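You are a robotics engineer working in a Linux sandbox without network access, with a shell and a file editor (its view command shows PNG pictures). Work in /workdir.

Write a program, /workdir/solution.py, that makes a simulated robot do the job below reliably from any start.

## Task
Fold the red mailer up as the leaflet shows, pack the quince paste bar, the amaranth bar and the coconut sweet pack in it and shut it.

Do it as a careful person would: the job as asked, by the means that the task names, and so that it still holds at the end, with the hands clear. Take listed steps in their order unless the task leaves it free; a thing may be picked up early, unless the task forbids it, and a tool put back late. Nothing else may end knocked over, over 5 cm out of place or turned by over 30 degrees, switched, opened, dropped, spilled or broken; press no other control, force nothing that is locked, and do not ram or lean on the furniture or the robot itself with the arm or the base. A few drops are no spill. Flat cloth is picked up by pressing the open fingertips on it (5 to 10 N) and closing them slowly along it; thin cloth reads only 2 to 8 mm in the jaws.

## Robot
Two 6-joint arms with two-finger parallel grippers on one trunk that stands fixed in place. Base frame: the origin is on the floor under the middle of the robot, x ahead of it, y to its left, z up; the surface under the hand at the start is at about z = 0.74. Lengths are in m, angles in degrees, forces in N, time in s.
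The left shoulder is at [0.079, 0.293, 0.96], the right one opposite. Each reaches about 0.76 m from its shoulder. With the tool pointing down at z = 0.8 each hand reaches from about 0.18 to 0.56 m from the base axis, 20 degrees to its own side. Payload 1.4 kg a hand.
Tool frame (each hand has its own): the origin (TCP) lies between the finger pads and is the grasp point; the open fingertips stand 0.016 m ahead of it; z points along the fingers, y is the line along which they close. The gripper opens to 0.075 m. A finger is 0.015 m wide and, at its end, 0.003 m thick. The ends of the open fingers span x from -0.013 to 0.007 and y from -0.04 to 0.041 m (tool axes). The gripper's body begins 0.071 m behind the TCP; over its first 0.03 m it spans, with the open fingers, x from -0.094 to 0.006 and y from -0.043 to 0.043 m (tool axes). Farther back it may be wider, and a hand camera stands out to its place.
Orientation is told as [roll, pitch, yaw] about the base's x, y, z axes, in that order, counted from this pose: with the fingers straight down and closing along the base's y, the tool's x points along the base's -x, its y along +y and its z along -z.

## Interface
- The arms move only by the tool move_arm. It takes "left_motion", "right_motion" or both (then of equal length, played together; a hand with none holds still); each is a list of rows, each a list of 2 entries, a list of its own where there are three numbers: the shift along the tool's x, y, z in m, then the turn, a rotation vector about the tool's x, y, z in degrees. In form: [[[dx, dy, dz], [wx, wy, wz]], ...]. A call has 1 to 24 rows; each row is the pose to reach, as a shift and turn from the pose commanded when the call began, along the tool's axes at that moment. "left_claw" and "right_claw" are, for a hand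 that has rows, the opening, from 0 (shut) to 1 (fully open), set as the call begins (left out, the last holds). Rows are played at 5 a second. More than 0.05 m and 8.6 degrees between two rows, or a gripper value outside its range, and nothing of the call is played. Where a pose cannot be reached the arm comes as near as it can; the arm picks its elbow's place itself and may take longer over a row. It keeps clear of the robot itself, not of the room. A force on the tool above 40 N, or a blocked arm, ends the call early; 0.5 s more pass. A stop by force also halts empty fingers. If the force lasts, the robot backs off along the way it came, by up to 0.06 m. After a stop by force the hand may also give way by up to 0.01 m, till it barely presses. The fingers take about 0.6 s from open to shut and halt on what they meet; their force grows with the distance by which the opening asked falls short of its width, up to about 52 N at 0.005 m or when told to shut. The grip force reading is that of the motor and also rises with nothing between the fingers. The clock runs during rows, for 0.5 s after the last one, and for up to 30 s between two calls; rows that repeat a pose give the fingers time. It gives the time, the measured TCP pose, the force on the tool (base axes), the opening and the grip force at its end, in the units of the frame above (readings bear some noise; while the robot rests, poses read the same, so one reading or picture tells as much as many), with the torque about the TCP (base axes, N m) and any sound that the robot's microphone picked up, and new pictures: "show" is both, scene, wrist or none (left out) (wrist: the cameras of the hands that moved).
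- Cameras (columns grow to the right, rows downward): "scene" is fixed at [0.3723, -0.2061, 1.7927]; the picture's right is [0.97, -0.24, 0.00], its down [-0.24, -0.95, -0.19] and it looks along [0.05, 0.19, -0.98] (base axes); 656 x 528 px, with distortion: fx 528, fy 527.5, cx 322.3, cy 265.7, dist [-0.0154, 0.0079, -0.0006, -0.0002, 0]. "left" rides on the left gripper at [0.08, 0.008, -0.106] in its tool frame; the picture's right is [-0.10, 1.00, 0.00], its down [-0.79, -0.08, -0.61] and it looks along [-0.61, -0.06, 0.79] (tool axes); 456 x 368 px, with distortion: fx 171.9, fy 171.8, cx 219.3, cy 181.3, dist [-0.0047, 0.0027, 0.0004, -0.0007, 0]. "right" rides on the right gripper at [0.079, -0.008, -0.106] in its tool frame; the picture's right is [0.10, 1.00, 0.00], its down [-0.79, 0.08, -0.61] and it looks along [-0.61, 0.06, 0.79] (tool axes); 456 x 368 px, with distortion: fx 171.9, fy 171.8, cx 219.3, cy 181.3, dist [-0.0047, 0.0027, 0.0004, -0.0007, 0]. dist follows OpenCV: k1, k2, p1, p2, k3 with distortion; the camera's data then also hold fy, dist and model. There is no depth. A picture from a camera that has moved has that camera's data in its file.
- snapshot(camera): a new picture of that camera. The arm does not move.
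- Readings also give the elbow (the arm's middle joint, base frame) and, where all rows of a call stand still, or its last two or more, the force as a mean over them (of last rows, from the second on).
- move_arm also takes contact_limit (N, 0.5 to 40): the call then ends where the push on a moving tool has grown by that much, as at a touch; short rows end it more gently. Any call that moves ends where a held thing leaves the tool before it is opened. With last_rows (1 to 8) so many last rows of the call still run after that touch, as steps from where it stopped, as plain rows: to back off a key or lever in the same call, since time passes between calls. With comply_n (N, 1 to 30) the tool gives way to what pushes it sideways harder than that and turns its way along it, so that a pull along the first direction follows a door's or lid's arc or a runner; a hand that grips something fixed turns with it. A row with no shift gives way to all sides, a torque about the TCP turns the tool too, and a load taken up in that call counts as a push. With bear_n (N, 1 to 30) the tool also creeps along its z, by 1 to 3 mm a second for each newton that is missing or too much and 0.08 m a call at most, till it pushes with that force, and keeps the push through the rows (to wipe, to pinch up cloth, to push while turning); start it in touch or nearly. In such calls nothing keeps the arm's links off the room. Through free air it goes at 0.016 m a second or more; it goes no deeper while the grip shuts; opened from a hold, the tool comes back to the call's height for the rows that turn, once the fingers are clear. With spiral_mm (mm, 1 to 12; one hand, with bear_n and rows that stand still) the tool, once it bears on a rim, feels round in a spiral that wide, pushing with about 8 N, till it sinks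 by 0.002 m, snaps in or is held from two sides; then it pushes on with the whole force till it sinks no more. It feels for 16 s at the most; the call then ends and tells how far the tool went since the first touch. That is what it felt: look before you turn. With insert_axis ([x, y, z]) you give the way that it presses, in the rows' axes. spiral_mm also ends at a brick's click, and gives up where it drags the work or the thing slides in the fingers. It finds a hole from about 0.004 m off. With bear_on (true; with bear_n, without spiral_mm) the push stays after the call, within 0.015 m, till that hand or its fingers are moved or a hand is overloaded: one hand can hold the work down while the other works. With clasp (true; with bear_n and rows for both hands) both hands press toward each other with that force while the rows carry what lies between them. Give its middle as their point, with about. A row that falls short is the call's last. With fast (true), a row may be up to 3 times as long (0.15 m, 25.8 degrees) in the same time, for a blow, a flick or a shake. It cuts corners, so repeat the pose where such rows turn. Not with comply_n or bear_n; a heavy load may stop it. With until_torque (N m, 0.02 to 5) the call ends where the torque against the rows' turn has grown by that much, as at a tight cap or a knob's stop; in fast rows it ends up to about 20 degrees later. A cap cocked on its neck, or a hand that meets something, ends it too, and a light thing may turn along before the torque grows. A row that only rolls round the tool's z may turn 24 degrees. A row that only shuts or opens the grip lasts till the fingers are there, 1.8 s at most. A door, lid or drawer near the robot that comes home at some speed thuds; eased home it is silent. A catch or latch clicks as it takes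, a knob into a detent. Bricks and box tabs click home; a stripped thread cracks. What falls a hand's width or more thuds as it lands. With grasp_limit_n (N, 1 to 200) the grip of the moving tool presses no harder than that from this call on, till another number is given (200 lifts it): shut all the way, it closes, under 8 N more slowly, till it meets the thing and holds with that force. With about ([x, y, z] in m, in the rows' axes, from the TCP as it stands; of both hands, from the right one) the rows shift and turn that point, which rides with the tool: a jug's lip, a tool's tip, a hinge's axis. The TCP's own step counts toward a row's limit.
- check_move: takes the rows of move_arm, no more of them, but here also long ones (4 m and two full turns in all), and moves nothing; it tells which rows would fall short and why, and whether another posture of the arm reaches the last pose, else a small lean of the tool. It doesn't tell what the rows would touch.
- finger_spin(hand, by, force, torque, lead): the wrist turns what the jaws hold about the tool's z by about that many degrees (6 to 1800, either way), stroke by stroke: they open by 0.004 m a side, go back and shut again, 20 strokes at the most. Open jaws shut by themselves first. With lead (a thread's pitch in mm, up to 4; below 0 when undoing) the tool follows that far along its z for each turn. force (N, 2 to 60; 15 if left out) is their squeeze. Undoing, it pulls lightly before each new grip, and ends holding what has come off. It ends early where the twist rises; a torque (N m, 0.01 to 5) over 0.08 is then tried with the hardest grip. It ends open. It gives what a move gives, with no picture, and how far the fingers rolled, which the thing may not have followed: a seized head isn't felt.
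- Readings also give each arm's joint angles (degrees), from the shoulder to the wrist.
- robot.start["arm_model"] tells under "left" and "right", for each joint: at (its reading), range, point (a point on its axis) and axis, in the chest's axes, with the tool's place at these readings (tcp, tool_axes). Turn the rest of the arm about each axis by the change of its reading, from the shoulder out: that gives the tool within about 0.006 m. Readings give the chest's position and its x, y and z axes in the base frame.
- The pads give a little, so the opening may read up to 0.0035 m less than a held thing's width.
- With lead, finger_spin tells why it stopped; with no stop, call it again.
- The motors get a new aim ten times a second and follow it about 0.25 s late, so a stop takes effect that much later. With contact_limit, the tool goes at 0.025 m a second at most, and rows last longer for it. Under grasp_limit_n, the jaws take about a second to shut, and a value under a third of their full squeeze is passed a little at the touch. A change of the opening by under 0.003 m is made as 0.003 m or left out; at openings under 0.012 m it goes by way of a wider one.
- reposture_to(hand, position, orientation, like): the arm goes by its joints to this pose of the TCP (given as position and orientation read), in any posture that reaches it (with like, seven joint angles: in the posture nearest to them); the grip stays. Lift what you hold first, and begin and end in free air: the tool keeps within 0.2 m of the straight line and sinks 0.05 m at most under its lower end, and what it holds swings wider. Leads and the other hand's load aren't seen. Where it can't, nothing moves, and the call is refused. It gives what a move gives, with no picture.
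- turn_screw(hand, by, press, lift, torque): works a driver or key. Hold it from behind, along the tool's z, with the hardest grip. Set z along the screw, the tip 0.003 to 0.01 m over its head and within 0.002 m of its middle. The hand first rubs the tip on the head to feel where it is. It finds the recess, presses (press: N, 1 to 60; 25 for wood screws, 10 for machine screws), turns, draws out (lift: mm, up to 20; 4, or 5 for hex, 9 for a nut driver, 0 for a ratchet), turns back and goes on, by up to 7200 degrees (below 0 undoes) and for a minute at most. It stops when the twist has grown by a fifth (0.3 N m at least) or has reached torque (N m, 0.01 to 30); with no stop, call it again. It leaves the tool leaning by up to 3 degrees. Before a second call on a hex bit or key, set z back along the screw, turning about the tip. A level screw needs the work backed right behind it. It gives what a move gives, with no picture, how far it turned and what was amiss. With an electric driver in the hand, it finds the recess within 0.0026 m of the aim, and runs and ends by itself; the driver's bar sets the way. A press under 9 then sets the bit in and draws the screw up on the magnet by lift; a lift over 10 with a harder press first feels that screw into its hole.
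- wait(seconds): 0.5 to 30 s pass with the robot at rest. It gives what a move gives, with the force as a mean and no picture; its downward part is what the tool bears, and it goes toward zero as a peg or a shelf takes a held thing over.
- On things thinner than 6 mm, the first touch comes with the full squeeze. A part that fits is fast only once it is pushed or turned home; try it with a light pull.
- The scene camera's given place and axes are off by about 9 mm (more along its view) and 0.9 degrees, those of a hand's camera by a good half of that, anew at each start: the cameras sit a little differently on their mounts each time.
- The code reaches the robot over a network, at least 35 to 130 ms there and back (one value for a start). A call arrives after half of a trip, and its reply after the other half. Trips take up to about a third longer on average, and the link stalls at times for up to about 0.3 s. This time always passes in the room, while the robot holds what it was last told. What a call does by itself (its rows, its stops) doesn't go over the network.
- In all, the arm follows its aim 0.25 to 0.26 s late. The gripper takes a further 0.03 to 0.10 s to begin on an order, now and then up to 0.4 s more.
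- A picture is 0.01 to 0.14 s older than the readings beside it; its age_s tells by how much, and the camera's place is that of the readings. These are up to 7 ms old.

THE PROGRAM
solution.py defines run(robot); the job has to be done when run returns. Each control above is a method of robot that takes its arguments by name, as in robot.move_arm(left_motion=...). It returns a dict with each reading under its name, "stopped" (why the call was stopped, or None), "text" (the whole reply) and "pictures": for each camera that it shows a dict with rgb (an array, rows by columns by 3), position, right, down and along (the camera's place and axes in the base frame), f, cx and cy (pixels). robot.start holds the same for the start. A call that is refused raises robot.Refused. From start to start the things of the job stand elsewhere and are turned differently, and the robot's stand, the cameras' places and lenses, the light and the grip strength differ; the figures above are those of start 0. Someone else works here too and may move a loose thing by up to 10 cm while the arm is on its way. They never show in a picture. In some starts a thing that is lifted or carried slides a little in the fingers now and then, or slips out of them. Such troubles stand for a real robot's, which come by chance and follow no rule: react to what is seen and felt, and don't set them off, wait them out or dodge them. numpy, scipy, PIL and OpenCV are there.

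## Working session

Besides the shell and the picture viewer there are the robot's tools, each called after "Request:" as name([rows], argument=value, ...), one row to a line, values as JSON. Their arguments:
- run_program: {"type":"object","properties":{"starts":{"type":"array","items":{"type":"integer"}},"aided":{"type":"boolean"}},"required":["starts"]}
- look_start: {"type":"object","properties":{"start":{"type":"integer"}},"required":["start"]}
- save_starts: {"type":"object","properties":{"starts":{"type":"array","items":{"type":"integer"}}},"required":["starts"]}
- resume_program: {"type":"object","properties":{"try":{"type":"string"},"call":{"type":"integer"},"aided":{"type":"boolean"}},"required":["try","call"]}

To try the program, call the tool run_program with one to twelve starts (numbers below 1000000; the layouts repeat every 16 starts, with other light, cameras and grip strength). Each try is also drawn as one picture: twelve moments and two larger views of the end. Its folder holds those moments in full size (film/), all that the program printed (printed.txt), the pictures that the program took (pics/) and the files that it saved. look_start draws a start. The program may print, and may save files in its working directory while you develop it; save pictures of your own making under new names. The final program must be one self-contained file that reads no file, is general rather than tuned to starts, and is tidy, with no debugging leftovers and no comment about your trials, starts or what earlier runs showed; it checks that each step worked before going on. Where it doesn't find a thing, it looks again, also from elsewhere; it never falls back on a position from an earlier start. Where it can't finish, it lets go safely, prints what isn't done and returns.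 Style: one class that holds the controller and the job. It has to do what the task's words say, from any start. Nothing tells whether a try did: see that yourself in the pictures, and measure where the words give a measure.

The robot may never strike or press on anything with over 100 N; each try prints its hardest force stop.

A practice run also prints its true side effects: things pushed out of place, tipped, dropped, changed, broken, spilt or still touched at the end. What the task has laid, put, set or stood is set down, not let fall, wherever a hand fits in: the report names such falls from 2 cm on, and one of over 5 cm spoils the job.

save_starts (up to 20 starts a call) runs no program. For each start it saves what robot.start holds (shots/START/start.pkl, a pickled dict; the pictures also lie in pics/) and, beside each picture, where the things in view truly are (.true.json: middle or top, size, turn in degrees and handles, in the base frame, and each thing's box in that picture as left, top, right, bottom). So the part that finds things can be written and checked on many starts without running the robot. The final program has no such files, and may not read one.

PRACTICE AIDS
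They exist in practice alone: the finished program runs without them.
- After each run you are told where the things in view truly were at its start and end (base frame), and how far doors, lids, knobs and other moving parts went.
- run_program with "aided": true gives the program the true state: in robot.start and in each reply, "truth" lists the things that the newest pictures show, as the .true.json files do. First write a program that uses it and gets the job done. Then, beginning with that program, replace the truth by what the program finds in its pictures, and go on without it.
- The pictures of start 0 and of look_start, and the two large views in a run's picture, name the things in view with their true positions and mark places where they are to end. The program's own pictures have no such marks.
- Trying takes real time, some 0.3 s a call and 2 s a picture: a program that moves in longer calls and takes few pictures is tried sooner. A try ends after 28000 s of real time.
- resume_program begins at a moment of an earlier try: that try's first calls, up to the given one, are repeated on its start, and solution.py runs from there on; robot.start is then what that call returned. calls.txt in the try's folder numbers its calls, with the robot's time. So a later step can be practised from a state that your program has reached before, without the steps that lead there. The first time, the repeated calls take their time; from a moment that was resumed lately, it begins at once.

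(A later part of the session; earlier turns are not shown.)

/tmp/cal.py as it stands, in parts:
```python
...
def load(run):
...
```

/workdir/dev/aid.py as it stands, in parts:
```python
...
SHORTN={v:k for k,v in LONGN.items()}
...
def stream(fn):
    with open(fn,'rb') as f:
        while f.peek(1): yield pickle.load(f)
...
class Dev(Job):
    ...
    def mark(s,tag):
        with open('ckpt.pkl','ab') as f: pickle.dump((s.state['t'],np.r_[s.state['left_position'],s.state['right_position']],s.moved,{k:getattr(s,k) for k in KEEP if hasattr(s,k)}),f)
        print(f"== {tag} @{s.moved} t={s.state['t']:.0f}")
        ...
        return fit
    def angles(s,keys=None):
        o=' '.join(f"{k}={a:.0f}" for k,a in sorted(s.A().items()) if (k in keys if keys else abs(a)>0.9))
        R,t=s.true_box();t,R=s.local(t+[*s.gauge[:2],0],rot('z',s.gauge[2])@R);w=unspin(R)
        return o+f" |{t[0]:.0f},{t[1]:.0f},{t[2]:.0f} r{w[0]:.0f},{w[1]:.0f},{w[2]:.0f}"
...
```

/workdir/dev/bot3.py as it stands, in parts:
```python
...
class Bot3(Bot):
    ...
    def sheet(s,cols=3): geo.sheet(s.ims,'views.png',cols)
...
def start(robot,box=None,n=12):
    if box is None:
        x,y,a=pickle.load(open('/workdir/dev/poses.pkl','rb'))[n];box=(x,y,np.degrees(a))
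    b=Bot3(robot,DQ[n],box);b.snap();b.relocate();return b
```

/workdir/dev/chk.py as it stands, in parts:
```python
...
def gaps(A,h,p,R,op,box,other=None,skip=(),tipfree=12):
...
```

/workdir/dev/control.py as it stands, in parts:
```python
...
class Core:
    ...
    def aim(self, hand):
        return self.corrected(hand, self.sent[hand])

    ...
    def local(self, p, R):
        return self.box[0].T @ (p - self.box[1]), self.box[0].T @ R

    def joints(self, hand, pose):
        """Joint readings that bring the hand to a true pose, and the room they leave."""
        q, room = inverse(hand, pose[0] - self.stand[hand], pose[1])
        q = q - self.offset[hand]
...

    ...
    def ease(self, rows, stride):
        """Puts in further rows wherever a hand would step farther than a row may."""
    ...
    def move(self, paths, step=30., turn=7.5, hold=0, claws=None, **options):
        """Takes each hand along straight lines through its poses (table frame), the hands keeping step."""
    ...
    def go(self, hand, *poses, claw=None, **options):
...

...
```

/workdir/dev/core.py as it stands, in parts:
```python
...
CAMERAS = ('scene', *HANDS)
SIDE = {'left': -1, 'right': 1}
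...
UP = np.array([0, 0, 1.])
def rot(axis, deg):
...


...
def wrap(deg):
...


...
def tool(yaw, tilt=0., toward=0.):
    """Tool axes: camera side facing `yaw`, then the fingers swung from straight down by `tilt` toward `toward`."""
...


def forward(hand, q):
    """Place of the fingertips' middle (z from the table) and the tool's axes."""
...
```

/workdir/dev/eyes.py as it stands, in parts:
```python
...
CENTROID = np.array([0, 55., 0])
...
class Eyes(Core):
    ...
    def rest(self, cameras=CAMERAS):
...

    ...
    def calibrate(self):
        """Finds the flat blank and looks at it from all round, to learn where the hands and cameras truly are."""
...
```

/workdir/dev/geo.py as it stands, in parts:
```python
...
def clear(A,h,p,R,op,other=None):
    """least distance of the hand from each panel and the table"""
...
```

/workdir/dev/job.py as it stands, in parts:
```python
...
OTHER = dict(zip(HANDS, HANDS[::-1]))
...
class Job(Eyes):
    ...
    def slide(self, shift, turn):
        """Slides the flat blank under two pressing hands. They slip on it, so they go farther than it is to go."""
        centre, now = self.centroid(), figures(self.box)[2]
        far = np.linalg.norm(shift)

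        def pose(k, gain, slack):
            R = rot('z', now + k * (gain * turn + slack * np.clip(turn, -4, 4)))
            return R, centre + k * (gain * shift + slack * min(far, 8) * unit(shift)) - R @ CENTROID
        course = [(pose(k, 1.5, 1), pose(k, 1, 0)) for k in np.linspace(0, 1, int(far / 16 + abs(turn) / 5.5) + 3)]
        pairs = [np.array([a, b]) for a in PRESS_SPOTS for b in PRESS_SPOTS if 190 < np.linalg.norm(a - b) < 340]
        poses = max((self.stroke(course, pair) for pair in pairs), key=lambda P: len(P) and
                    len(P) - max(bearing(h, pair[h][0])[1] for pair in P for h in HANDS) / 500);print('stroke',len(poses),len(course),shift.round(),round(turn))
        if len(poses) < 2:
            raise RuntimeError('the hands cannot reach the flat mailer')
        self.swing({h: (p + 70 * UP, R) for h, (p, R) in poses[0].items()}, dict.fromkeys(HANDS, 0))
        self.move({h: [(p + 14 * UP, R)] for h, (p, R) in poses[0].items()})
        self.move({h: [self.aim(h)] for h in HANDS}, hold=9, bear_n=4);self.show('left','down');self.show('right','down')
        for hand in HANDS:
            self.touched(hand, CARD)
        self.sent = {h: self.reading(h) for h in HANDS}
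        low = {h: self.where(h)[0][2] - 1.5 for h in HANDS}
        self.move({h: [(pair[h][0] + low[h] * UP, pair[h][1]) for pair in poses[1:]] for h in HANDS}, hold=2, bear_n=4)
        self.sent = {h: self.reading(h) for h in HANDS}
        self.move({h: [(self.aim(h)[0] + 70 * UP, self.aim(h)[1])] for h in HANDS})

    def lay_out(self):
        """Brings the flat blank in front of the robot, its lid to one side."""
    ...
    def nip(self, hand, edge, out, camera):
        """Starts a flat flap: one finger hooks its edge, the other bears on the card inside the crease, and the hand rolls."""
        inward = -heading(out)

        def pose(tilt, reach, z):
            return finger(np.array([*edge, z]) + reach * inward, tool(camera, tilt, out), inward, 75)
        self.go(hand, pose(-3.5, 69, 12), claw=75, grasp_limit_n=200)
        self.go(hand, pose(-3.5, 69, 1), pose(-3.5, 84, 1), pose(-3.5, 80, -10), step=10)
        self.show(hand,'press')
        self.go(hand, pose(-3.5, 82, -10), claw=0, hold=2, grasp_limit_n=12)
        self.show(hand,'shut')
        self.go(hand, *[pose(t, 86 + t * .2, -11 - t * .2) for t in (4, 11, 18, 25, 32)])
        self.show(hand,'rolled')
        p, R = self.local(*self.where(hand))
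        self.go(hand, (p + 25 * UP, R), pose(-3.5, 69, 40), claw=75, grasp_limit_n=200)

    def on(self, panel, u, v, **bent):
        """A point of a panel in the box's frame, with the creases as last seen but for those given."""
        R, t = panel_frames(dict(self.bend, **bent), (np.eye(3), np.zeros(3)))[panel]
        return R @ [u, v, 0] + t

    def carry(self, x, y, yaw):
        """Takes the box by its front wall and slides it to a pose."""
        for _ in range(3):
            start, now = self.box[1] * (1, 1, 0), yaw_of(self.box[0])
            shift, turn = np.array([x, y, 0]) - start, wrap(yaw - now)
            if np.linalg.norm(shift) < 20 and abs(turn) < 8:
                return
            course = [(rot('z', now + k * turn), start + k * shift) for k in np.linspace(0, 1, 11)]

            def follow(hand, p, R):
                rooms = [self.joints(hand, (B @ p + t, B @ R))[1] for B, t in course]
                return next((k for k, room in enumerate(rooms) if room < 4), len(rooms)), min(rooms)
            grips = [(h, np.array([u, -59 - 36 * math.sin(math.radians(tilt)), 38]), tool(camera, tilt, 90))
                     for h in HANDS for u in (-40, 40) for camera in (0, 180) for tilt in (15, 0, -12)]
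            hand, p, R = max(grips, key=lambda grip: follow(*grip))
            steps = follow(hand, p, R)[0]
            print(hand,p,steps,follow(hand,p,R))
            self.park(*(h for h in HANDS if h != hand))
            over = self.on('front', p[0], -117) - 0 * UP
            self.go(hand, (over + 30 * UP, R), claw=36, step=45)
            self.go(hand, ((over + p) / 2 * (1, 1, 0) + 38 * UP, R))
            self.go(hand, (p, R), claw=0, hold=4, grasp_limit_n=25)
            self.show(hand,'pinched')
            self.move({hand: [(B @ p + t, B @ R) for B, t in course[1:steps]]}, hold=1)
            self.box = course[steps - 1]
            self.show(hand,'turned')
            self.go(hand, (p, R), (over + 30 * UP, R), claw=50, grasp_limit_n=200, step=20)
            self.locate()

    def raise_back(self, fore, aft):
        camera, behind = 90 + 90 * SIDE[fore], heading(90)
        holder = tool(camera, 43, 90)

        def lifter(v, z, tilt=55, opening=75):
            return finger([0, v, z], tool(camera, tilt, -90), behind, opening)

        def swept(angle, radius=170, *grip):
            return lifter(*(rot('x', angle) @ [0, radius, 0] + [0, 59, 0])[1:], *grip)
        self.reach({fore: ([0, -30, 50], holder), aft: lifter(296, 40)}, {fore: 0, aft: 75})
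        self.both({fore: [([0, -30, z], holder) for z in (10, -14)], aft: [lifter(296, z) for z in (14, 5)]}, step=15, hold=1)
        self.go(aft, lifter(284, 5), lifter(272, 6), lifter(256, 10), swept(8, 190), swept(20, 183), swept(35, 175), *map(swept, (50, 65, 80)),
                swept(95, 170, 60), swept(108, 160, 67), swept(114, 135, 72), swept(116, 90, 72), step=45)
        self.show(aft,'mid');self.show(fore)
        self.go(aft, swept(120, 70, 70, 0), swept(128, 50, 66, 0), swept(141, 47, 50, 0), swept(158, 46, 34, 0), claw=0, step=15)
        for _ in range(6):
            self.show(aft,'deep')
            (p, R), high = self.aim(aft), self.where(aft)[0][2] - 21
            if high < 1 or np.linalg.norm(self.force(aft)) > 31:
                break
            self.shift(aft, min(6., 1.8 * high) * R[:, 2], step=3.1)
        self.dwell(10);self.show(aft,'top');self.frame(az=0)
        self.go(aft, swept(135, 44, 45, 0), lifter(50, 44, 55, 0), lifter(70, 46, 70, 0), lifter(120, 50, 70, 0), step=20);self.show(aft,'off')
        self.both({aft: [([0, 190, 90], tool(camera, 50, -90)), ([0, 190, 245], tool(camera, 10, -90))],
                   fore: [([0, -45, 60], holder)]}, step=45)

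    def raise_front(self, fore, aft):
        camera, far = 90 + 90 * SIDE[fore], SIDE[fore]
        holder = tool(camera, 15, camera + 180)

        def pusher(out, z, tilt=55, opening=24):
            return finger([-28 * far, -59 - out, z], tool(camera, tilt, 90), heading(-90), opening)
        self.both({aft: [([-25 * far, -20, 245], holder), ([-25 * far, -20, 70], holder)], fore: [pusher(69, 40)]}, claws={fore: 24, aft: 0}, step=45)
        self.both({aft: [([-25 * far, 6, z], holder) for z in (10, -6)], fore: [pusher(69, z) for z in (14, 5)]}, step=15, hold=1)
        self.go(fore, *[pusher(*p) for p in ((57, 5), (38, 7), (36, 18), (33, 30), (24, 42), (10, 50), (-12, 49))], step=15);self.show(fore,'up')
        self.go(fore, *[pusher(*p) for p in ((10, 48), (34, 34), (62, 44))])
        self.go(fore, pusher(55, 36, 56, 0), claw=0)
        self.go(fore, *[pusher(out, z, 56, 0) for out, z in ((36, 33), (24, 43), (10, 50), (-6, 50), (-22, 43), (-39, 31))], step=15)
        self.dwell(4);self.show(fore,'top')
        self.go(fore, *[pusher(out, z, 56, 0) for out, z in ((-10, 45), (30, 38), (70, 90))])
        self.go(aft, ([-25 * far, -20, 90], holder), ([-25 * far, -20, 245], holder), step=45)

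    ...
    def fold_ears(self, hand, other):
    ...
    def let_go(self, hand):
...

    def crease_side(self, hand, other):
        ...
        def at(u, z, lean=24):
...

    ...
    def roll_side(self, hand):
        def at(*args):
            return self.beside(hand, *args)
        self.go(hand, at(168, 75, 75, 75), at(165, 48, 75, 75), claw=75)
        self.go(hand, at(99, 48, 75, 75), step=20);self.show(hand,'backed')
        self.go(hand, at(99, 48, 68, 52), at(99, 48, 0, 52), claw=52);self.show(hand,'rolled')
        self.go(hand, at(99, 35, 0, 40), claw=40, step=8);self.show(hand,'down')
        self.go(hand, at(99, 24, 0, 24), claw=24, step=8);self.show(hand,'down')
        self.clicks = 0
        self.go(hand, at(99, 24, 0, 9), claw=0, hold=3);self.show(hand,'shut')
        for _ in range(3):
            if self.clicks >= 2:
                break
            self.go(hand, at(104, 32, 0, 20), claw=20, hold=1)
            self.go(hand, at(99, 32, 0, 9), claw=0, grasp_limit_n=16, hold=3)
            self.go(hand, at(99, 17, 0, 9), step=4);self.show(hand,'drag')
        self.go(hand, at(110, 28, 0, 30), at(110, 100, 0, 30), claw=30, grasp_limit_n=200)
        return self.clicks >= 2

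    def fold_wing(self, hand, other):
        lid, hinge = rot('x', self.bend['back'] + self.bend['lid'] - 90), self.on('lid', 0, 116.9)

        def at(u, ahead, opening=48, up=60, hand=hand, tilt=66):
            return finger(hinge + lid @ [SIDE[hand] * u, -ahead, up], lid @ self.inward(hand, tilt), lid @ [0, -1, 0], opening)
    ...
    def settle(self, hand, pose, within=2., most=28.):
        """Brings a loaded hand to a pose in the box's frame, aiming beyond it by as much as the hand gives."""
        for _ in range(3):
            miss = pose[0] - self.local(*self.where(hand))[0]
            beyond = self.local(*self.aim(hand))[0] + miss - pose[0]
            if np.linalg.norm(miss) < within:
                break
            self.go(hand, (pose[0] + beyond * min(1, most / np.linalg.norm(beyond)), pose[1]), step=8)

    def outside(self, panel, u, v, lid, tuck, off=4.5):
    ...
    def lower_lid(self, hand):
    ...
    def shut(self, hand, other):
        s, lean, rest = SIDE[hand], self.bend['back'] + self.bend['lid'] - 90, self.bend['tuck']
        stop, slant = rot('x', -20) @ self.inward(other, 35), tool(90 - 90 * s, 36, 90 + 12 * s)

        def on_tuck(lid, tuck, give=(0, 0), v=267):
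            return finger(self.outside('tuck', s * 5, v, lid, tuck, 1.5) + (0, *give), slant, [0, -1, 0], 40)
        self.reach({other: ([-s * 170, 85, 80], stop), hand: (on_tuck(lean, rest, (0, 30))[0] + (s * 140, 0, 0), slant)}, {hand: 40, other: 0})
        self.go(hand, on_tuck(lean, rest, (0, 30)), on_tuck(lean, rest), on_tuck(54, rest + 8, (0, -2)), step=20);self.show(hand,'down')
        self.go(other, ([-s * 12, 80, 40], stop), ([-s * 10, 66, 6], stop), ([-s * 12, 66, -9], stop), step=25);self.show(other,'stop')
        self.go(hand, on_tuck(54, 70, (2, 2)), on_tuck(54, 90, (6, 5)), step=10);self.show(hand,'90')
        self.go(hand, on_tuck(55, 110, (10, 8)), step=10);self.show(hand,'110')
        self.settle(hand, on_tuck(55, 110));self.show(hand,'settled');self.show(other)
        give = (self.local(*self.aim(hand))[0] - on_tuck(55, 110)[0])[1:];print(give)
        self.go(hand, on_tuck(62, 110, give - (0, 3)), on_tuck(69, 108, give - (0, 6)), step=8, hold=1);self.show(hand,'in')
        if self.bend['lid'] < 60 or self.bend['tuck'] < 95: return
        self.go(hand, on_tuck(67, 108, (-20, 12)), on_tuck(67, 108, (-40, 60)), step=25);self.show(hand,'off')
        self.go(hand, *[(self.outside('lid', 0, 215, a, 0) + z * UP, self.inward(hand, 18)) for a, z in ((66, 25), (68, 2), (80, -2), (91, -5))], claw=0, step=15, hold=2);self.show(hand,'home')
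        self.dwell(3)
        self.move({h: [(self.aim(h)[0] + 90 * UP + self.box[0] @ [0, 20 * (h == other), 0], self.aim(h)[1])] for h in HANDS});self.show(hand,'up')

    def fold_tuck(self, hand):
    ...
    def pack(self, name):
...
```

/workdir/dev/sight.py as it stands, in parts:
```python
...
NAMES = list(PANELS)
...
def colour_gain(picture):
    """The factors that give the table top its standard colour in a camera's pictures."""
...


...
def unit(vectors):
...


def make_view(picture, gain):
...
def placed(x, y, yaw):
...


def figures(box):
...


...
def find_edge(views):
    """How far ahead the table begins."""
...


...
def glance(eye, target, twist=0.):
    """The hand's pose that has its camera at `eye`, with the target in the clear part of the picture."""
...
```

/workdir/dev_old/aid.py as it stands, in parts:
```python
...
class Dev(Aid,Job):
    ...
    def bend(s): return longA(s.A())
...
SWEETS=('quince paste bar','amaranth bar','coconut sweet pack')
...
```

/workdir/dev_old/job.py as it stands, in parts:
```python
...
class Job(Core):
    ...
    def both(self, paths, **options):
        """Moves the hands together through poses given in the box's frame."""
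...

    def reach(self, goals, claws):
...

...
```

Request:
run_program(starts=[0], aided=true)

```text
start 0: the program ran to its end; ended at 160 s after 121 calls; force stops 0; side effects: none; picture: runs/068_start0/film.png
truly, at the start (base frame, m): red mailer middle [0.472, -0.105, 0.741], turned 144.0 degrees; quince paste bar middle [0.359, 0.245, 0.75], turned 42.0 degrees; red mailer inside top [0.47, -0.108, 0.743], turned 144.0 degrees; amaranth bar middle [0.494, 0.198, 0.749], turned 178.0 degrees; coconut sweet pack middle [0.661, -0.349, 0.749], turned -10.0 degrees; red mailer right front ear middle [0.425, 0.036, 0.741], turned to -0.0 degrees (shut 90.0, open 0.0); red mailer right inner wall middle [0.317, 0.007, 0.741], turned to 0.0 degrees (shut 90.0, open 0.0); red mailer right wall top middle [0.343, -0.012, 0.741], turned to 0.0 degrees (shut 90.0, open 0.0); red mailer right lid wing middle [0.282, -0.184, 0.741], turned to 0.0 degrees (shut 90.0, open 0.0); red mailer right outer wall middle [0.369, -0.031, 0.741], turned to -0.0 degrees (shut 90.0, open 0.0); red mailer right back ear middle [0.324, -0.105, 0.741], turned to 0.0 degrees (shut 90.0, open 0.0); red mailer lid middle [0.371, -0.247, 0.741], turned to -0.0 degrees (shut 90.0, open 0.0); red mailer back wall middle [0.421, -0.177, 0.741], turned to -0.0 degrees (shut 90.0, open 0.0); red mailer tuck flap middle [0.322, -0.314, 0.741], turned to -0.0 degrees (shut 90.0, open 0.0); red mailer front wall middle [0.524, -0.034, 0.741], turned to 0.0 degrees (shut 90.0, open 0.0); red mailer left lid wing middle [0.458, -0.311, 0.741], turned to 0.0 degrees (shut 90.0, open 0.0)
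truly, at the end (base frame, m): red mailer middle [0.382, 0.054, 0.742], turned 176.0 degrees; quince paste bar middle [0.512, 0.441, 0.75], turned 92.0 degrees; red mailer inside top [0.381, 0.05, 0.743], turned 176.0 degrees; amaranth bar middle [0.419, 0.377, 0.749], turned -89.0 degrees; coconut sweet pack middle [0.439, -0.391, 0.749], turned -88.0 degrees; red mailer tuck flap middle [0.365, -0.203, 0.742], turned to 0.0 degrees (shut 90.0, open 0.0); red mailer right lid wing middle [0.262, -0.115, 0.742], turned to 0.3 degrees (shut 90.0, open 0.0); red mailer right front ear middle [0.266, 0.148, 0.742], turned to 0.3 degrees (shut 90.0, open 0.0); red mailer lid middle [0.37, -0.12, 0.742], turned to -0.0 degrees (shut 90.0, open 0.0); red mailer front wall middle [0.387, 0.141, 0.742], turned to -0.0 degrees (shut 90.0, open 0.0); red mailer right outer wall middle [0.254, 0.062, 0.742], turned to 0.0 degrees (shut 90.0, open 0.0); red mailer right wall top middle [0.222, 0.064, 0.742], turned to 0.0 degrees (shut 90.0, open 0.0); red mailer right back ear middle [0.255, -0.025, 0.742], turned to 0.4 degrees (shut 90.0, open 0.0); red mailer left lid wing middle [0.478, -0.129, 0.742], turned to 0.1 degrees (shut 90.0, open 0.0); red mailer right inner wall middle [0.19, 0.066, 0.742], turned to -0.0 degrees (shut 90.0, open 0.0); red mailer back wall middle [0.376, -0.034, 0.742], turned to 0.0 degrees (shut 90.0, open 0.0)
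truly, parts that move: red mailer right front ear turns from 90 (shut) to 0 (open) degrees: -0 at the start, -0 to 0.3 on the way, 0.3 at the end; red mailer right inner wall turns from 90 (shut) to 0 (open) degrees: 0 at the start, 0 to 0 on the way, -0 at the end; red mailer right wall top turns from 90 (shut) to 0 (open) degrees: 0 at the start, 0 to 0 on the way, 0 at the end; red mailer right lid wing turns from 90 (shut) to 0 (open) degrees: 0 at the start, 0 to 0.3 on the way, 0.3 at the end; red mailer right outer wall turns from 90 (shut) to 0 (open) degrees: -0 at the start, -0 to -0 on the way, 0 at the end; red mailer right back ear turns from 90 (shut) to 0 (open) degrees: 0 at the start, 0 to 0.4 on the way, 0.4 at the end; red mailer lid turns from 90 (shut) to 0 (open) degrees: -0 at the start, -0 to -0 on the way, -0 at the end; red mailer back wall turns from 90 (shut) to 0 (open) degrees: -0 at the start, -0 to -0 on the way, 0 at the end
adjust True 11 / 11 worst [4.4 4.4] touch [] gauge [ 2.  -0.6 -0.2] 3s
edge 280.0
qui [358. 249. 132.] err [-4.  5. -0.]
ama [492. 200.  88.] err [-4.  3. -0.]
coc [ 661. -350.   79.] err [-2.  0. -1.]
ama [494. 200.  88.] err [-2.  3.  0.]
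#25 gripped l(164,-259,7) e(1,0,-0) F(-0,-0,0) o44  |-0,0,-0 r0,0,-0
#28 set l(330,-361,7) e(1,0,0) F(-0,-0,1) o75  |0,0,-0 r0,0,0
coc [ 670. -348.   80.] err [7. 2. 1.]
#34 gripped r(-302,81,8) e(-1,-0,1) F(-2,-0,1) o44  |0,-0,-0 r0,0,0
#37 set r(-148,251,7) e(1,0,-0) F(0,-0,-1) o75  |0,0,-0 r0,0,0
qui [358. 248. 134.] err [-4.  4.  2.]
ama [420. 378.   0.] err [-1.  2. -1.]
coc [ 440. -392.    4.] err [-1. -0.  2.]
qui [360. 244. 130.] err [-2.  0. -2.]
#47 gripped l(299,-217,7) e(1,-1,-0) F(-0,-1,-0) o44  |-0,0,-0 r0,0,-0
#50 set l(290,-470,7) e(1,-0,0) F(0,0,1) o75  |0,0,-0 r0,0,0
qui [514. 441.   2.] err [0. 1. 1.]
ama [418. 378.  -1.] err [-4.  2. -2.]
coc [ 441. -393.    4.] err [-0. -2.  2.]
== cleared @52 t=76
flat [ 472. -104.  144.] err [-2.  2. -0.]
stroke 12 12 [-52. 148.   0.] 0
flat [428.  52. 140.] err [1. 2. 1.]
stroke 10 10 [ -5. -10.   0.] 40
flat [400.  40. 160.] err [ 3. -1. -1.]
stroke 7 7 [ 7. 12.  0.] 20
flat [376.  52. 172.] err [-4.  0.  2.]
stroke 5 5 [20.  2.  0.] 8
flat [388.  52. 172.] err [-1.  1. -0.]
stroke 4 4 [8. 2. 0.] 8
flat [384.  52. 176.] err [ 0. -1. -0.]
adjust True 11 / 11 worst [7.4 8.9] touch [ 1.9 -0.  -0.5  0.6 -0.2 -0.1 -0.6 -0.2 -0.6 -0. ] gauge [1.7 0.4 0. ] 3s
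== laid @121 t=160
```

```bash
cd /workdir; ls runs/068_start0 runs/068_start0/pics | head -30; cat runs/068_start0/show.txt | grep down; cat > /tmp/v.py <<'E'
import sys;sys.path.insert(0,'/workdir/dev')
from aid import *
run,ids=sys.argv[1],eval(sys.argv[2]);V=list(stream(glob.glob(f'/workdir/runs/{run}*/views.pkl')[0]))
ims=[cv2.resize(v['pic']['rgb'][...,::-1],(456,368)) for v in (V[ids] if isinstance(ids,slice) else [v for v in V if v['id'] in ids])]
geo.sheet(ims,'/tmp/v.png',4)
E
python /tmp/v.py 068 "slice(-14,None)"
```

```text
runs/068_start0:
calls.txt
ckpt.pkl
film
film.png
pics
printed.txt
show.txt
solution.py
views.pkl

runs/068_start0/pics:
000_left.json
000_left.png
000_right.json
000_right.png
000_scene.json
000_scene.png
002_scene.json
002_scene.png
003_left.json
003_left.png
004_right.json
004_right.png
006_left.json
006_left.png
007_right.json
007_right.png
010_left.json
010_left.png
#62 down l(-7,1,10) e(-7,1,-4) F(5,-1,3) o0  |-3,-0,1 r-0,-0,-0
#62 down r(-85,185,4) e(-0,-0,-10) F(1,1,4) o0  |-3,-0,1 r-0,-0,-0
#71 down l(19,-83,5) e(19,-3,-9) F(2,1,5) o0  |-1,2,-0 r0,0,-1
#71 down r(1,167,5) e(1,-3,-9) F(0,2,4) o0  |-1,2,-0 r0,0,-1
#80 down l(3,-78,4) e(3,2,-10) F(1,-0,4) o0  |3,0,0 r-0,0,1
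#80 down r(-10,244,4) e(-10,-6,-10) F(1,1,6) o0  |3,0,0 r-0,0,1
#89 down l(23,-88,4) e(23,-8,-10) F(-1,0,4) o0  |-4,-1,0 r0,-0,-2
#89 down r(-6,249,4) e(-6,-1,-10) F(2,0,5) o0  |-4,-1,0 r0,-0,-2
#98 down l(-14,-78,4) e(-14,2,-10) F(1,-0,4) o0  |-1,1,0 r0,0,0
#98 down r(-6,249,4) e(-6,-1,-10) F(1,0,4) o0  |-1,1,0 r0,0,0
```

View /tmp/v.png

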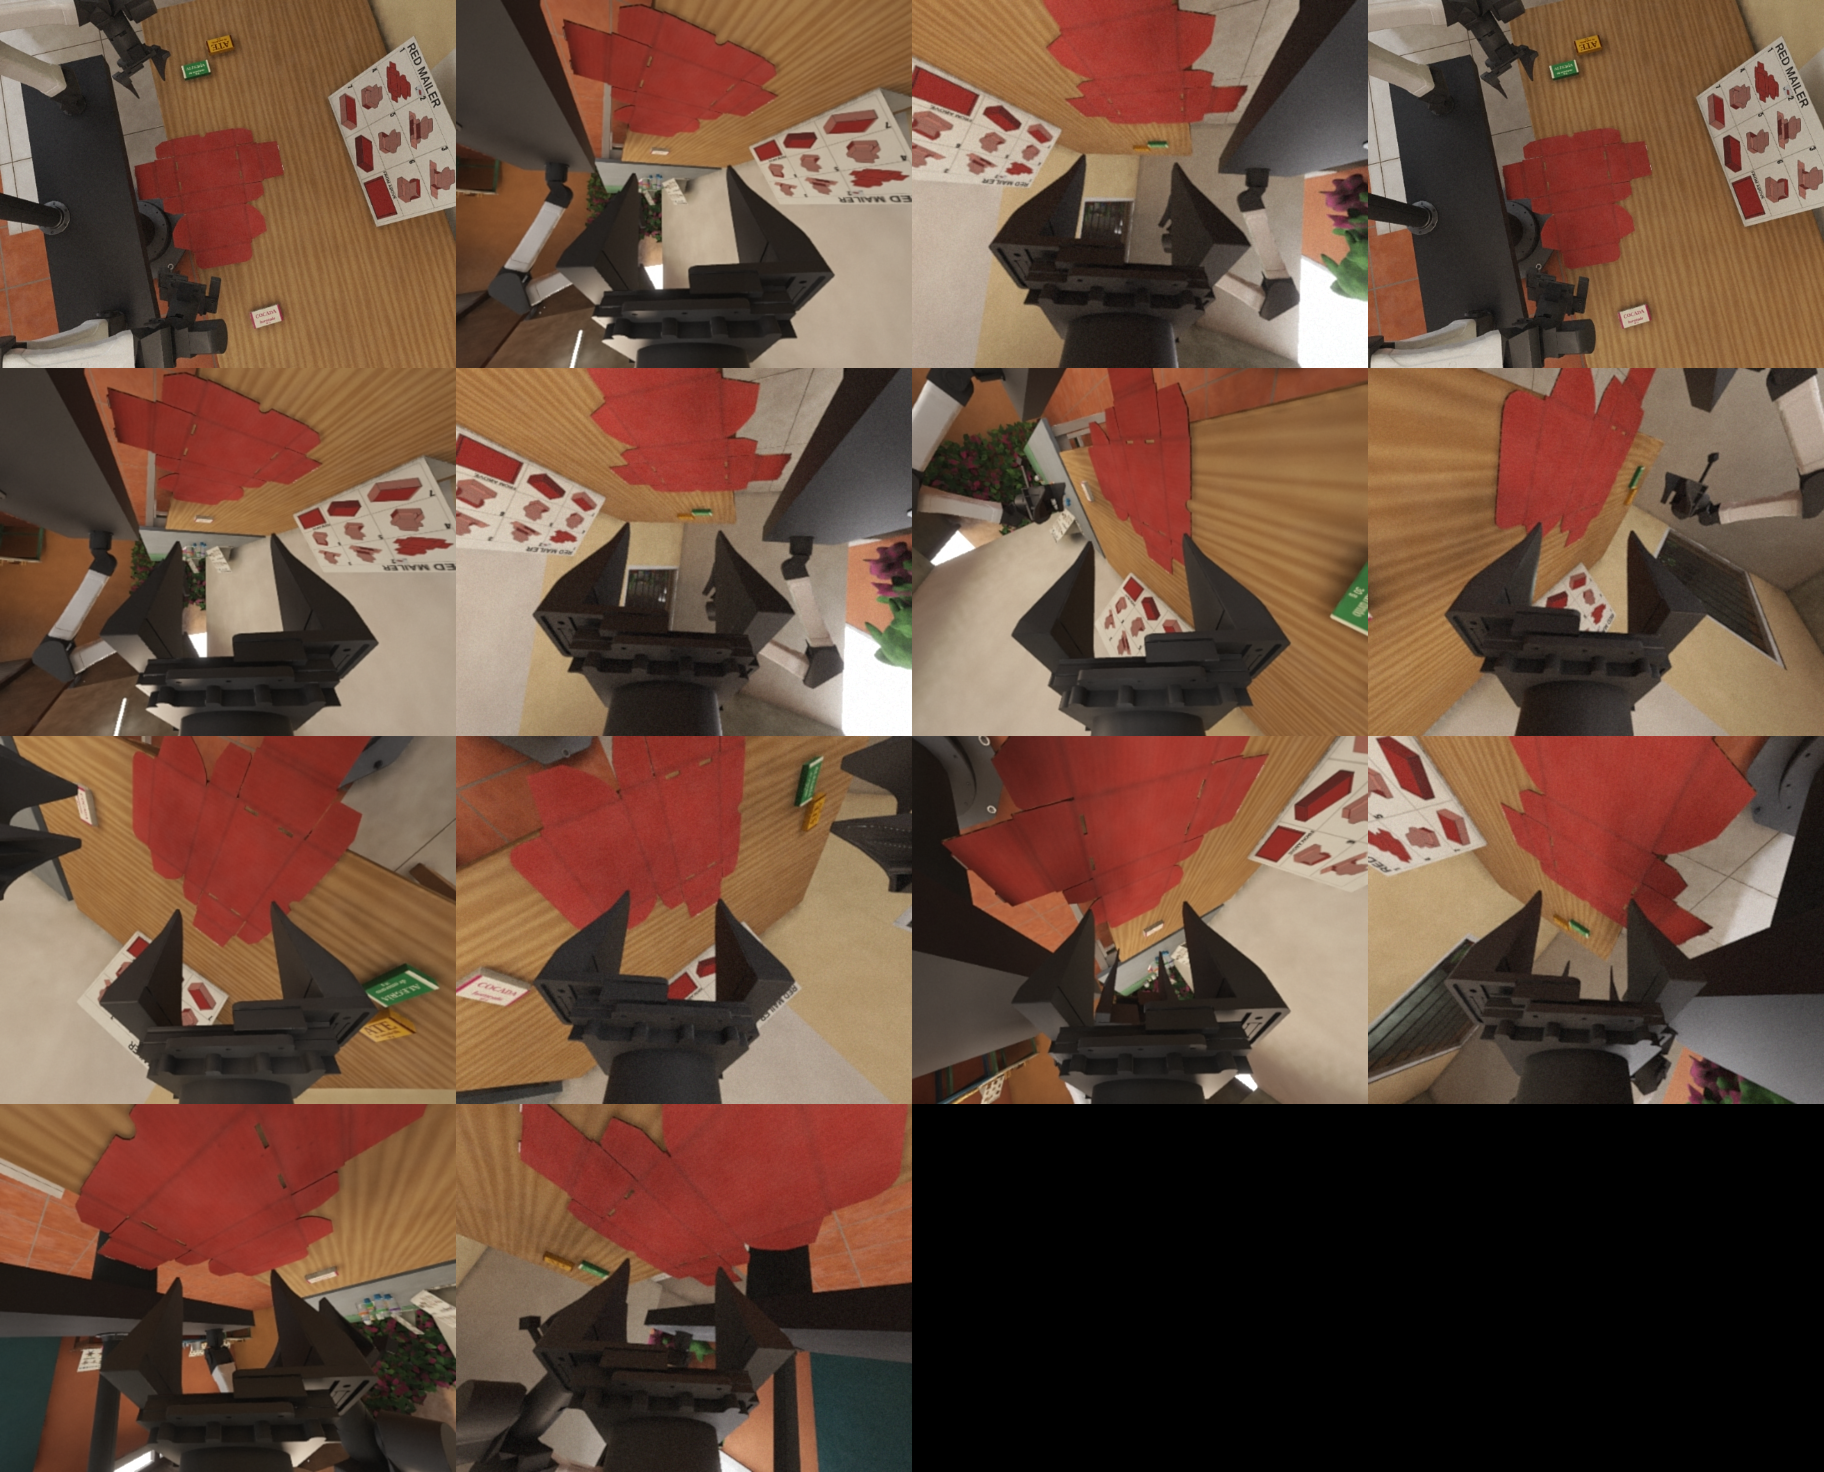

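```bash
cd /workdir/dev; python - <<'E'
s=open('job.py').read()
s=s.replace("R = rot('z', now + k * (gain * turn + slack * np.clip(turn, -4, 4)))","R = rot('z', now + k * (turn + slip * (.7 * turn + np.clip(2 * turn, -9, 9))))")
s=s.replace("return R, centre + k * (gain * shift + slack * min(far, 8) * unit(shift)) - R @ CENTROID","return R, centre + k * (shift + slip * (.4 * shift + min(far, 8) * unit(shift))) - R @ CENTROID")
s=s.replace("def pose(k, gain, slack):","def pose(k, slip):").replace("(pose(k, 1.5, 1), pose(k, 1, 0))","(pose(k, 1), pose(k, 0))").replace("abs(turn) / 5.5) + 3","abs(turn) / 4.5) + 4")
s=s.replace("hold=9, bear_n=4)","hold=12, bear_n=4)")
s=s.replace('''        self.go(hand, pose(-3.5, 69, 12), claw=75, grasp_limit_n=200)
''','''        self.reach({hand: pose(-3.5, 69, 45)}, {hand: 75})
        self.go(hand, pose(-3.5, 69, 12))
''')
s=s.replace('''    def on(self, panel''','''    def start_flaps(self, fore, aft):
        for hand, name, v in ((fore, 'front', -117), (aft, 'tuck', 284)):
            if self.bend[name] < 7:
                self.nip(hand, (30 * SIDE[fore], v), math.copysign(90, v), 90 + 90 * SIDE[fore])

    def on(self, panel''')
a=s.index('    def carry(self');b=s.index('    def raise_back')
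s=s[:a]+'''    def astray(self):
        """How far the box has to be shifted and turned to stand squarely before the robot, its lid away."""
        return (self.station, 0, 0) - self.box[1], wrap(-90 - figures(self.box)[2])

    def squared(self):
        shift, turn = self.astray()
        return np.linalg.norm(shift / (14, 25, 1)) < 1 and abs(turn) < 6

    def carry(self):
        """Takes the box by its front wall and slides it to its place."""
        (shift, turn), now = self.astray(), figures(self.box)[2]
        course = [(rot('z', now + k * turn), self.box[1] + k * shift) for k in np.linspace(0, 1, 11)]

        def follow(hand, p, R):
            rooms = [self.joints(hand, (B @ p + t, B @ R))[1] for B, t in course]
            return next((k for k, room in enumerate(rooms) if room < 4), len(rooms)), min(rooms)
        grips = [(h, np.array([u, -59 - 36 * math.sin(math.radians(tilt)), 38]), tool(camera, tilt, 90))
                 for h in HANDS for u in (-40, 40) for camera in (0, 180) for tilt in (15, 0, -12)]
        hand, p, R = max(grips, key=lambda grip: follow(*grip))
        steps, over = follow(hand, p, R)[0], self.on('front', p[0], -117)
        if steps < 2:
            raise RuntimeError('the front wall is out of reach')
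        self.reach({hand: (over + 50 * UP, R)}, {hand: 36})
        self.go(hand, (over + 20 * UP, R), ((over + p) / 2 * (1, 1, 0) + 38 * UP, R))
        self.go(hand, (p, R), claw=0, hold=4, grasp_limit_n=25);self.show(hand,'pinched')
        self.move({hand: [(B @ p + t, B @ R) for B, t in course[1:steps]]}, hold=1)
        self.box = course[steps - 1];self.show(hand,'turned')
        self.go(hand, (p, R), (over + 50 * UP, R), claw=50, grasp_limit_n=200, step=20)

'''+s[b:]
s=s.replace('''        self.both({aft: [([0, 190, 90], tool(camera, 50, -90)), ([0, 190, 245], tool(camera, 10, -90))],
                   fore: [([0, -45, 60], holder)]}, step=45)
''','''        self.both({aft: [([0, 210, 90], tool(camera, 50, -90))], fore: [([0, -45, 60], holder)]}, step=45)
''')
s=s.replace('''        self.both({aft: [([-25 * far, -20, 245], holder), ([-25 * far, -20, 70], holder)], fore: [pusher(69, 40)]}, claws={fore: 24, aft: 0}, step=45)
''','''        self.reach({aft: ([-25 * far, 170, 275], holder), fore: pusher(69, 60)}, {fore: 24, aft: 0})
        self.go(aft, ([-25 * far, -20, 270], holder), ([-25 * far, -20, 70], holder), step=45)
''')
s=s.replace("([-25 * far, -20, 90], holder), ([-25 * far, -20, 245], holder), step=45)","([-25 * far, -20, 90], holder), ([-25 * far, -20, 270], holder), ([-25 * far, 170, 275], holder), step=45)")
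s=s.replace('''        self.go(hand, at(110, 28, 0, 30), at(110, 100, 0, 30), claw=30, grasp_limit_n=200)
        return self.clicks >= 2
''','''        self.go(hand, at(110, 28, 0, 30), at(110, 100, 0, 30), claw=30, grasp_limit_n=200)

    def fold_side(self, hand):
        self.crease_side(hand, OTHER[hand])
        self.roll_side(hand)
        self.let_go(OTHER[hand])
''')
s=s.replace('''        if self.bend['lid'] < 60 or self.bend['tuck'] < 95: return
''','')
s+='''
    def withdraw(self):
        """Lets go of whatever the hands hold and lifts them clear."""
        self.move({h: [self.aim(h)] for h in HANDS}, hold=2, claws={h: self.opening(h) + 20 for h in HANDS}, grasp_limit_n=200)
        for hand in HANDS:
            p, R = self.aim(hand)
            if p[2] < 200:
                self.move({hand: [(p - 25 * R[:, 2], R), (p - 25 * R[:, 2] + 80 * UP, R)]})

    def achieve(self, what, done, step, expected, tries=3):
        """Takes a step and looks at the outcome, till that is as it should be."""
        for _ in range(tries):
            if done():
                return
            try:
                step()
            except RuntimeError as trouble:
                print(f'While trying to {what}: {trouble}.')
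                self.withdraw()
            self.look(**expected)
        if not done():
            raise RuntimeError(f'could not {what}')

    def bent(self, least, *creases):
        return lambda: all(self.bend[name] > least for name in creases)

    def prepare(self):
        self.edge = find_edge(self.calibrate())
        self.station = np.clip(self.edge + 100, 388, 420)
        self.clear_room(SWEETS)
        self.lay_out()
        self.calibrate()

    def make_walls(self):
        fore, aft = HANDS[::-1] if abs(figures(self.box)[2]) < 90 else HANDS
        self.achieve('start the flaps', self.bent(7, 'front', 'tuck'), lambda: self.start_flaps(fore, aft), {'front': 10, 'tuck': 10}, 10)
        self.achieve('raise the back wall', self.bent(82, 'back'), lambda: self.raise_back(fore, aft),
                     {'back': 92, 'lid': -12, 'left back ear': -44, 'right back ear': -44})
        self.achieve('raise the front wall', self.bent(68, 'front'), lambda: self.raise_front(fore, aft), {'front': 78})

    def square(self):
        self.achieve('set the box straight', self.squared, self.carry, {})

    def make_ears(self):
        for hand in HANDS[::-1]:
            ears = f'{hand} front ear', f'{hand} back ear'
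            self.square()
            self.achieve(f'fold the {hand} ears in', self.bent(60, *ears), lambda: self.fold_ears(hand, OTHER[hand]), dict.fromkeys(ears, 76))

    def make_sides(self):
        for hand in HANDS[::-1]:
            self.square()
            self.clicks = 0
            self.achieve(f'lock the {hand} side', lambda: self.clicks >= 2, lambda: self.fold_side(hand),
                         {f'{hand} outer': 90, f'{hand} top': 81, f'{hand} inner': 99, f'{hand} front ear': 90, f'{hand} back ear': 90}, 1)

    def fill(self):
        for name in SWEETS:
            self.pack(name)
            self.look();print(self.inside())

    def make_lid(self):
        for hand in HANDS[::-1]:
            self.square()
            self.achieve(f'fold the {hand} wing', self.bent(78, f'{hand} wing'), lambda: self.fold_wing(hand, OTHER[hand]), {f'{hand} wing': 88})
        self.achieve('fold the tuck flap', self.bent(36, 'tuck'), lambda: self.fold_tuck('right'), {'tuck': 44})

    def close(self):
        self.achieve('lower the lid', self.bent(25, 'lid'), lambda: self.lower_lid('right'), {'lid': 38})
        self.achieve('shut the lid', self.bent(85, 'lid'), lambda: self.shut('right', 'left'), {'lid': 91, 'tuck': 89}, 1)
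'''
open('job.py','w').write(s)
s=open('aid.py').read()
s=s.replace('''    def angles(s''','''    def achieve(s,what,done,*a,**k):
        if not done(): s.mark(what)
        return super().achieve(what,done,*a,**k)
    def steps(s,first='prepare',last='close'):
        L=['prepare','make_walls','make_ears','make_sides','fill','make_lid','close']
        try:
            for n in L[L.index(first):L.index(last)+1]: getattr(s,n)()
        except RuntimeError as e: print('FAILED',e)
        s.mark('end')
    def angles(s''')
open('aid.py','w').write(s)
E
cat > dry.py <<'E'
"""perfect-kinematics dry run: clearance of the free-air swings"""
from aid import *
import chk,sys
class Dry(Job):
    every=False
    def __init__(s,box):
        s.offset={h:np.zeros(6) for h in HANDS};s.stand={h:np.zeros(3) for h in HANDS};s.box=box;s.bend=dict.fromkeys(NAMES[1:],0.);s.station=box[1][0];s.edge=280
        s.sent={h:glance(np.array([235.,-SIDE[h]*365,245]),(400,0,50)) for h in HANDS};s.op={h:75 for h in HANDS};s.n=0;s.rows=0
        s.sweets=dict(zip(SWEETS,[(420,380,0),(520,440,0),(420,-380,0)]))
    clicks=property(lambda s:getattr(s,'c',0),lambda s,v:setattr(s,'c',v))
    def reading(s,h): return s.sent[h]
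    def opening(s,h): return s.op[h]
    def force(s,h): return np.zeros(3)
    def show(s,h,t=''):
        if t=='shut': s.c=2
    def dwell(s,t): pass
    def inside(s): return ''
    def compare(s,w): pass
    def holding(s,h): return True
    def view(s,c): pass
    def spot(s,*a,**k): return True
    def clear_room(s,*a): pass
    def play(s,rows,claws=None,**o):
        rows=s.ease(rows,2.9 if o.get('fast') else 1.);s.op.update({h:c for h,c in (claws or {}).items() if c is not None});s.n+=1
        worst={};A={SHORTN[k]:a for k,a in s.bend.items()}
        for row in zip(*rows.values()):
            s.rows+=1;s.sent.update({h:forward(h,q) for h,q in zip(rows,row)})
            for h in rows:
                g=chk.gaps(A,h,*s.local(*s.sent[h]),round(s.op[h]),s.box,(OTHER[h],*s.local(*s.sent[OTHER[h]]),round(s.op[OTHER[h]])),skip=() if o.get('fast') else geo.PAN)
                for k,(d,l) in g.items():
                    if (o.get('fast') and d<(25 if k in('trunk','hand') else 3 if k=='room' else 15) or d<{'trunk':15,'hand':12,'room':2.5}.get(k,-99)) and d<worst.get((h,k),(99,))[0]: worst[h,k]=(d,l)
        if worst:
            import traceback;st=[f for f in traceback.extract_stack() if f.filename.endswith(('job.py','eyes.py')) and f.name not in('<lambda>','achieve')]
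            print('   ','swing' if o.get('fast') else 'move',st[-1].name,st[-1].lineno,' '.join(f"{h[0]}-{k}:{d:.0f}({l})" for (h,k),(d,l) in worst.items()))
        return True
    def look(s,**e): s.bend.update(e);s.rest()
    def achieve(s,what,done,*a,**k):
        if not done(): print(what)
        return super().achieve(what,done,*a,**k)
if __name__=='__main__':
    x,y,yaw=map(float,sys.argv[1:4]);b=Dry(placed(x,y,yaw))
    for n in sys.argv[4:] or ['make_walls','make_ears','make_sides','fill','make_lid','close']: getattr(b,n)()
    print(b.n,b.rows)
E
time python dry.py 388 -55 0
```

```text
start the flaps
raise the back wallTraceback (most recent call last):
  File "/workdir/dev/dry.py", line 42, in <module>
    for n in sys.argv[4:] or ['make_walls','make_ears','make_sides','fill','make_lid','close']: getattr(b,n)()
                                                                                                ~~~~~~~~~~~~^^
  File "/workdir/dev/job.py", line 444, in make_walls
    self.achieve('raise the back wall', self.bent(82, 'back'), lambda: self.raise_back(fore, aft),
    ~~~~~~~~~~~~^^^^^^^^^^^^^^^^^^^^^^^^^^^^^^^^^^^^^^^^^^^^^^^^^^^^^^^^^^^^^^^^^^^^^^^^^^^^^^^^^^
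                 {'back': 92, 'lid': -12, 'left back ear': -44, 'right back ear': -44})
                 ^^^^^^^^^^^^^^^^^^^^^^^^^^^^^^^^^^^^^^^^^^^^^^^^^^^^^^^^^^^^^^^^^^^^^^
  File "/workdir/dev/dry.py", line 39, in achieve
    return super().achieve(what,done,*a,**k)
           ~~~~~~~~~~~~~~~^^^^^^^^^^^^^^^^^^
  File "/workdir/dev/job.py", line 423, in achieve
    step()
    ~~~~^^
  File "/workdir/dev/job.py", line 444, in <lambda>
    self.achieve('raise the back wall', self.bent(82, 'back'), lambda: self.raise_back(fore, aft),
                                                                       ~~~~~~~~~~~~~~~^^^^^^^^^^^
  File "/workdir/dev/job.py", line 143, in raise_back
    self.dwell(10);self.show(aft,'top');self.frame(az=0)
                                        ^^^^^^^^^^
AttributeError: 'Dry' object has no attribute 'frame'

real	0m2.121s
user	0m1.829s
sys	0m0.151s
```

```bash
cd /workdir/dev; sed -i 's/;self.frame(az=0)//' job.py; sed -i 's/;print(give)//' job.py; time python dry.py 388 -55 0;python dry.py 388 55 180 make_walls square;  python dry.py 420 -55 0 | grep -v '^[a-z]'
```

```text
start the flaps
raise the back wall
raise the front wall
    move raise_front 154 l-room:0([ 51  49  32  86 101  50])
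    move raise_front 156 r-hand:1(fin+1/body)
    move raise_front 159 r-hand:10(fin+1/fin-1)
    move raise_front 162 l-room:1([ 51  43  34  84 100  48])
set the box straight
    swing carry 115 l-T:-1(fin-1)
fold the right ears in
    swing fold_ears 177 r-trunk:15(cam)
fold the left ears in
    swing fold_ears 177 l-trunk:15(cam)
lock the right side
lock the left side
    swing peer 19 l-T:14(fin+1)



fold the right wing
fold the left wing
fold the tuck flap
lower the lid
shut the lid
    move shut 304 l-room:1([ 25  69  35  76  50 -58])
159 991
start the flaps
raise the back wall
raise the front wall
    move raise_front 154 r-room:0([ 51  49  32  86 101  50])
    move raise_front 156 l-hand:1(fin-1/body)
    move raise_front 159 l-hand:10(fin-1/fin+1)
    move raise_front 162 r-room:1([ 51  43  34  84 100  48])
set the box straight
    swing carry 115 r-T:-1(fin+1)
36 251
    move nip 78 r-room:-0([ 33  81  31  84 117  36])
    move nip 81 r-room:1([ 33  76  35  84 117  36])
    move raise_front 154 l-room:-1([ 48  47  29  82 100  45])
    move raise_front 156 r-hand:1(fin+1/body)
    move raise_front 159 r-hand:10(fin+1/fin-1)
    move raise_front 162 l-room:-1([ 48  52  29  83 100  46])
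    swing carry 115 l-T:-1(fin+1) l-room:-0([47 67 30 72 82 48])
    move carry 116 l-room:1([47 68 34 68 82 48])
    move fold_ears 181 r-room:-1([-4 83 29 74 32 -8])
    move fold_ears 181 l-room:-1([-4 83 29 74 32 -8])



    swing fold_wing 253 l-room:3([  5  50  47  85  34 -81]) r-room:2([ -2  68  41  86  25 -96])
    swing fold_wing 253 r-room:3([  5  50  47  85  34 -81]) l-room:2([ -2  68  41  86  25 -96])
    move lower_lid 281 r-room:2([ 26  49  35  77  57 -58])
    swing shut 293 l-room:3([  7  66  40  85  53 -79])
    move shut 295 l-room:-1([ 24  76  28  72  51 -57])
    move shut 304 l-room:-0([ 24  78  31  70  50 -58])
159 996/workdir/dev/job.py:268: RuntimeWarning: divide by zero encountered in scalar divide
  self.go(hand, (pose[0] + beyond * min(1, most / np.linalg.norm(beyond)), pose[1]), step=8)

real	0m11.487s
user	0m11.100s
sys	0m0.093s
/workdir/dev/job.py:268: RuntimeWarning: divide by zero encountered in scalar divide
  self.go(hand, (pose[0] + beyond * min(1, most / np.linalg.norm(beyond)), pose[1]), step=8)
```

```bash
cd /workdir/dev; python - <<'E'
s=open('job.py').read()
s=s.replace("np.clip(self.edge + 100, 388, 420)","max(388., self.edge + 70)")
s=s.replace('''        self.reach({hand: (over + 50 * UP, R)}, {hand: 36})
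        self.go(hand, (over + 20 * UP, R),''','''        if self.local(*self.aim(hand))[0][1] > 120:
            self.reach({hand: ([p[0], 170, 275], R)}, {hand: 36})
            self.go(hand, ([p[0], -40, 268], R), (over + 50 * UP, R), step=45)
        else:
            self.reach({hand: (over + 50 * UP, R)}, {hand: 36})
        self.go(hand, (over + 20 * UP, R),''')
s=s.replace('''        self.go(hand, (p, R), (over + 50 * UP, R), claw=50, grasp_limit_n=200, step=20)
''','''        self.go(hand, (p, R), (over + 50 * UP, R), claw=50, grasp_limit_n=200, step=20)
        if steps < 7:
            self.go(hand, ([p[0], -60, 268], R), step=45)
''')
s=s.replace('''            beyond = self.local(*self.aim(hand))[0] + miss - pose[0]
            if np.linalg.norm(miss) < within:
                break
            self.go(hand, (pose[0] + beyond * min(1, most / np.linalg.norm(beyond)), pose[1]), step=8)''','''            if np.linalg.norm(miss) < within:
                break
            beyond = self.local(*self.aim(hand))[0] + miss - pose[0]
            self.go(hand, (pose[0] + unit(beyond) * min(most, np.linalg.norm(beyond)), pose[1]), step=8)''')
open('job.py','w').write(s)
E
python dry.py 388 -55 0 make_walls square 2>&1 | tail -3; python - <<'E'
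import sys;sys.path.insert(0,'/workdir/dev')
from aid import *
o=[]
for n in range(16):
    st=pickle.load(open(f'/workdir/shots/{n}/start.pkl','rb'));V=[]
    for c in CAMERAS:
        v=make_view(st['pictures'][c],colour_gain(st['pictures'][c]));v['R'],v['t']=v['told'];V.append(v)
    o.append((n,int(find_edge(V[:1])),int(find_edge(V))))
print(o)
E
cat > ../solution.py <<'E'
import sys
sys.path.insert(0,'/workdir/dev')
from aid import *
def run(robot):
    b=Dev(robot);b.cheat=True
    b.steps('make_walls')
E
```

```text
set the box straight
    move carry 117 l-room:-1([48 57 29 83 82 49])
37 257
[(0, 400, 284), (1, 208, 212), (2, 436, 344), (3, 280, 264), (4, 288, 260), (5, 436, 208), (6, 224, 228), (7, 420, 172), (8, 436, 188), (9, 184, 180), (10, 436, 232), (11, 272, 276), (12, 236, 228), (13, 168, 176), (14, 208, 232), (15, 216, 216)]
```

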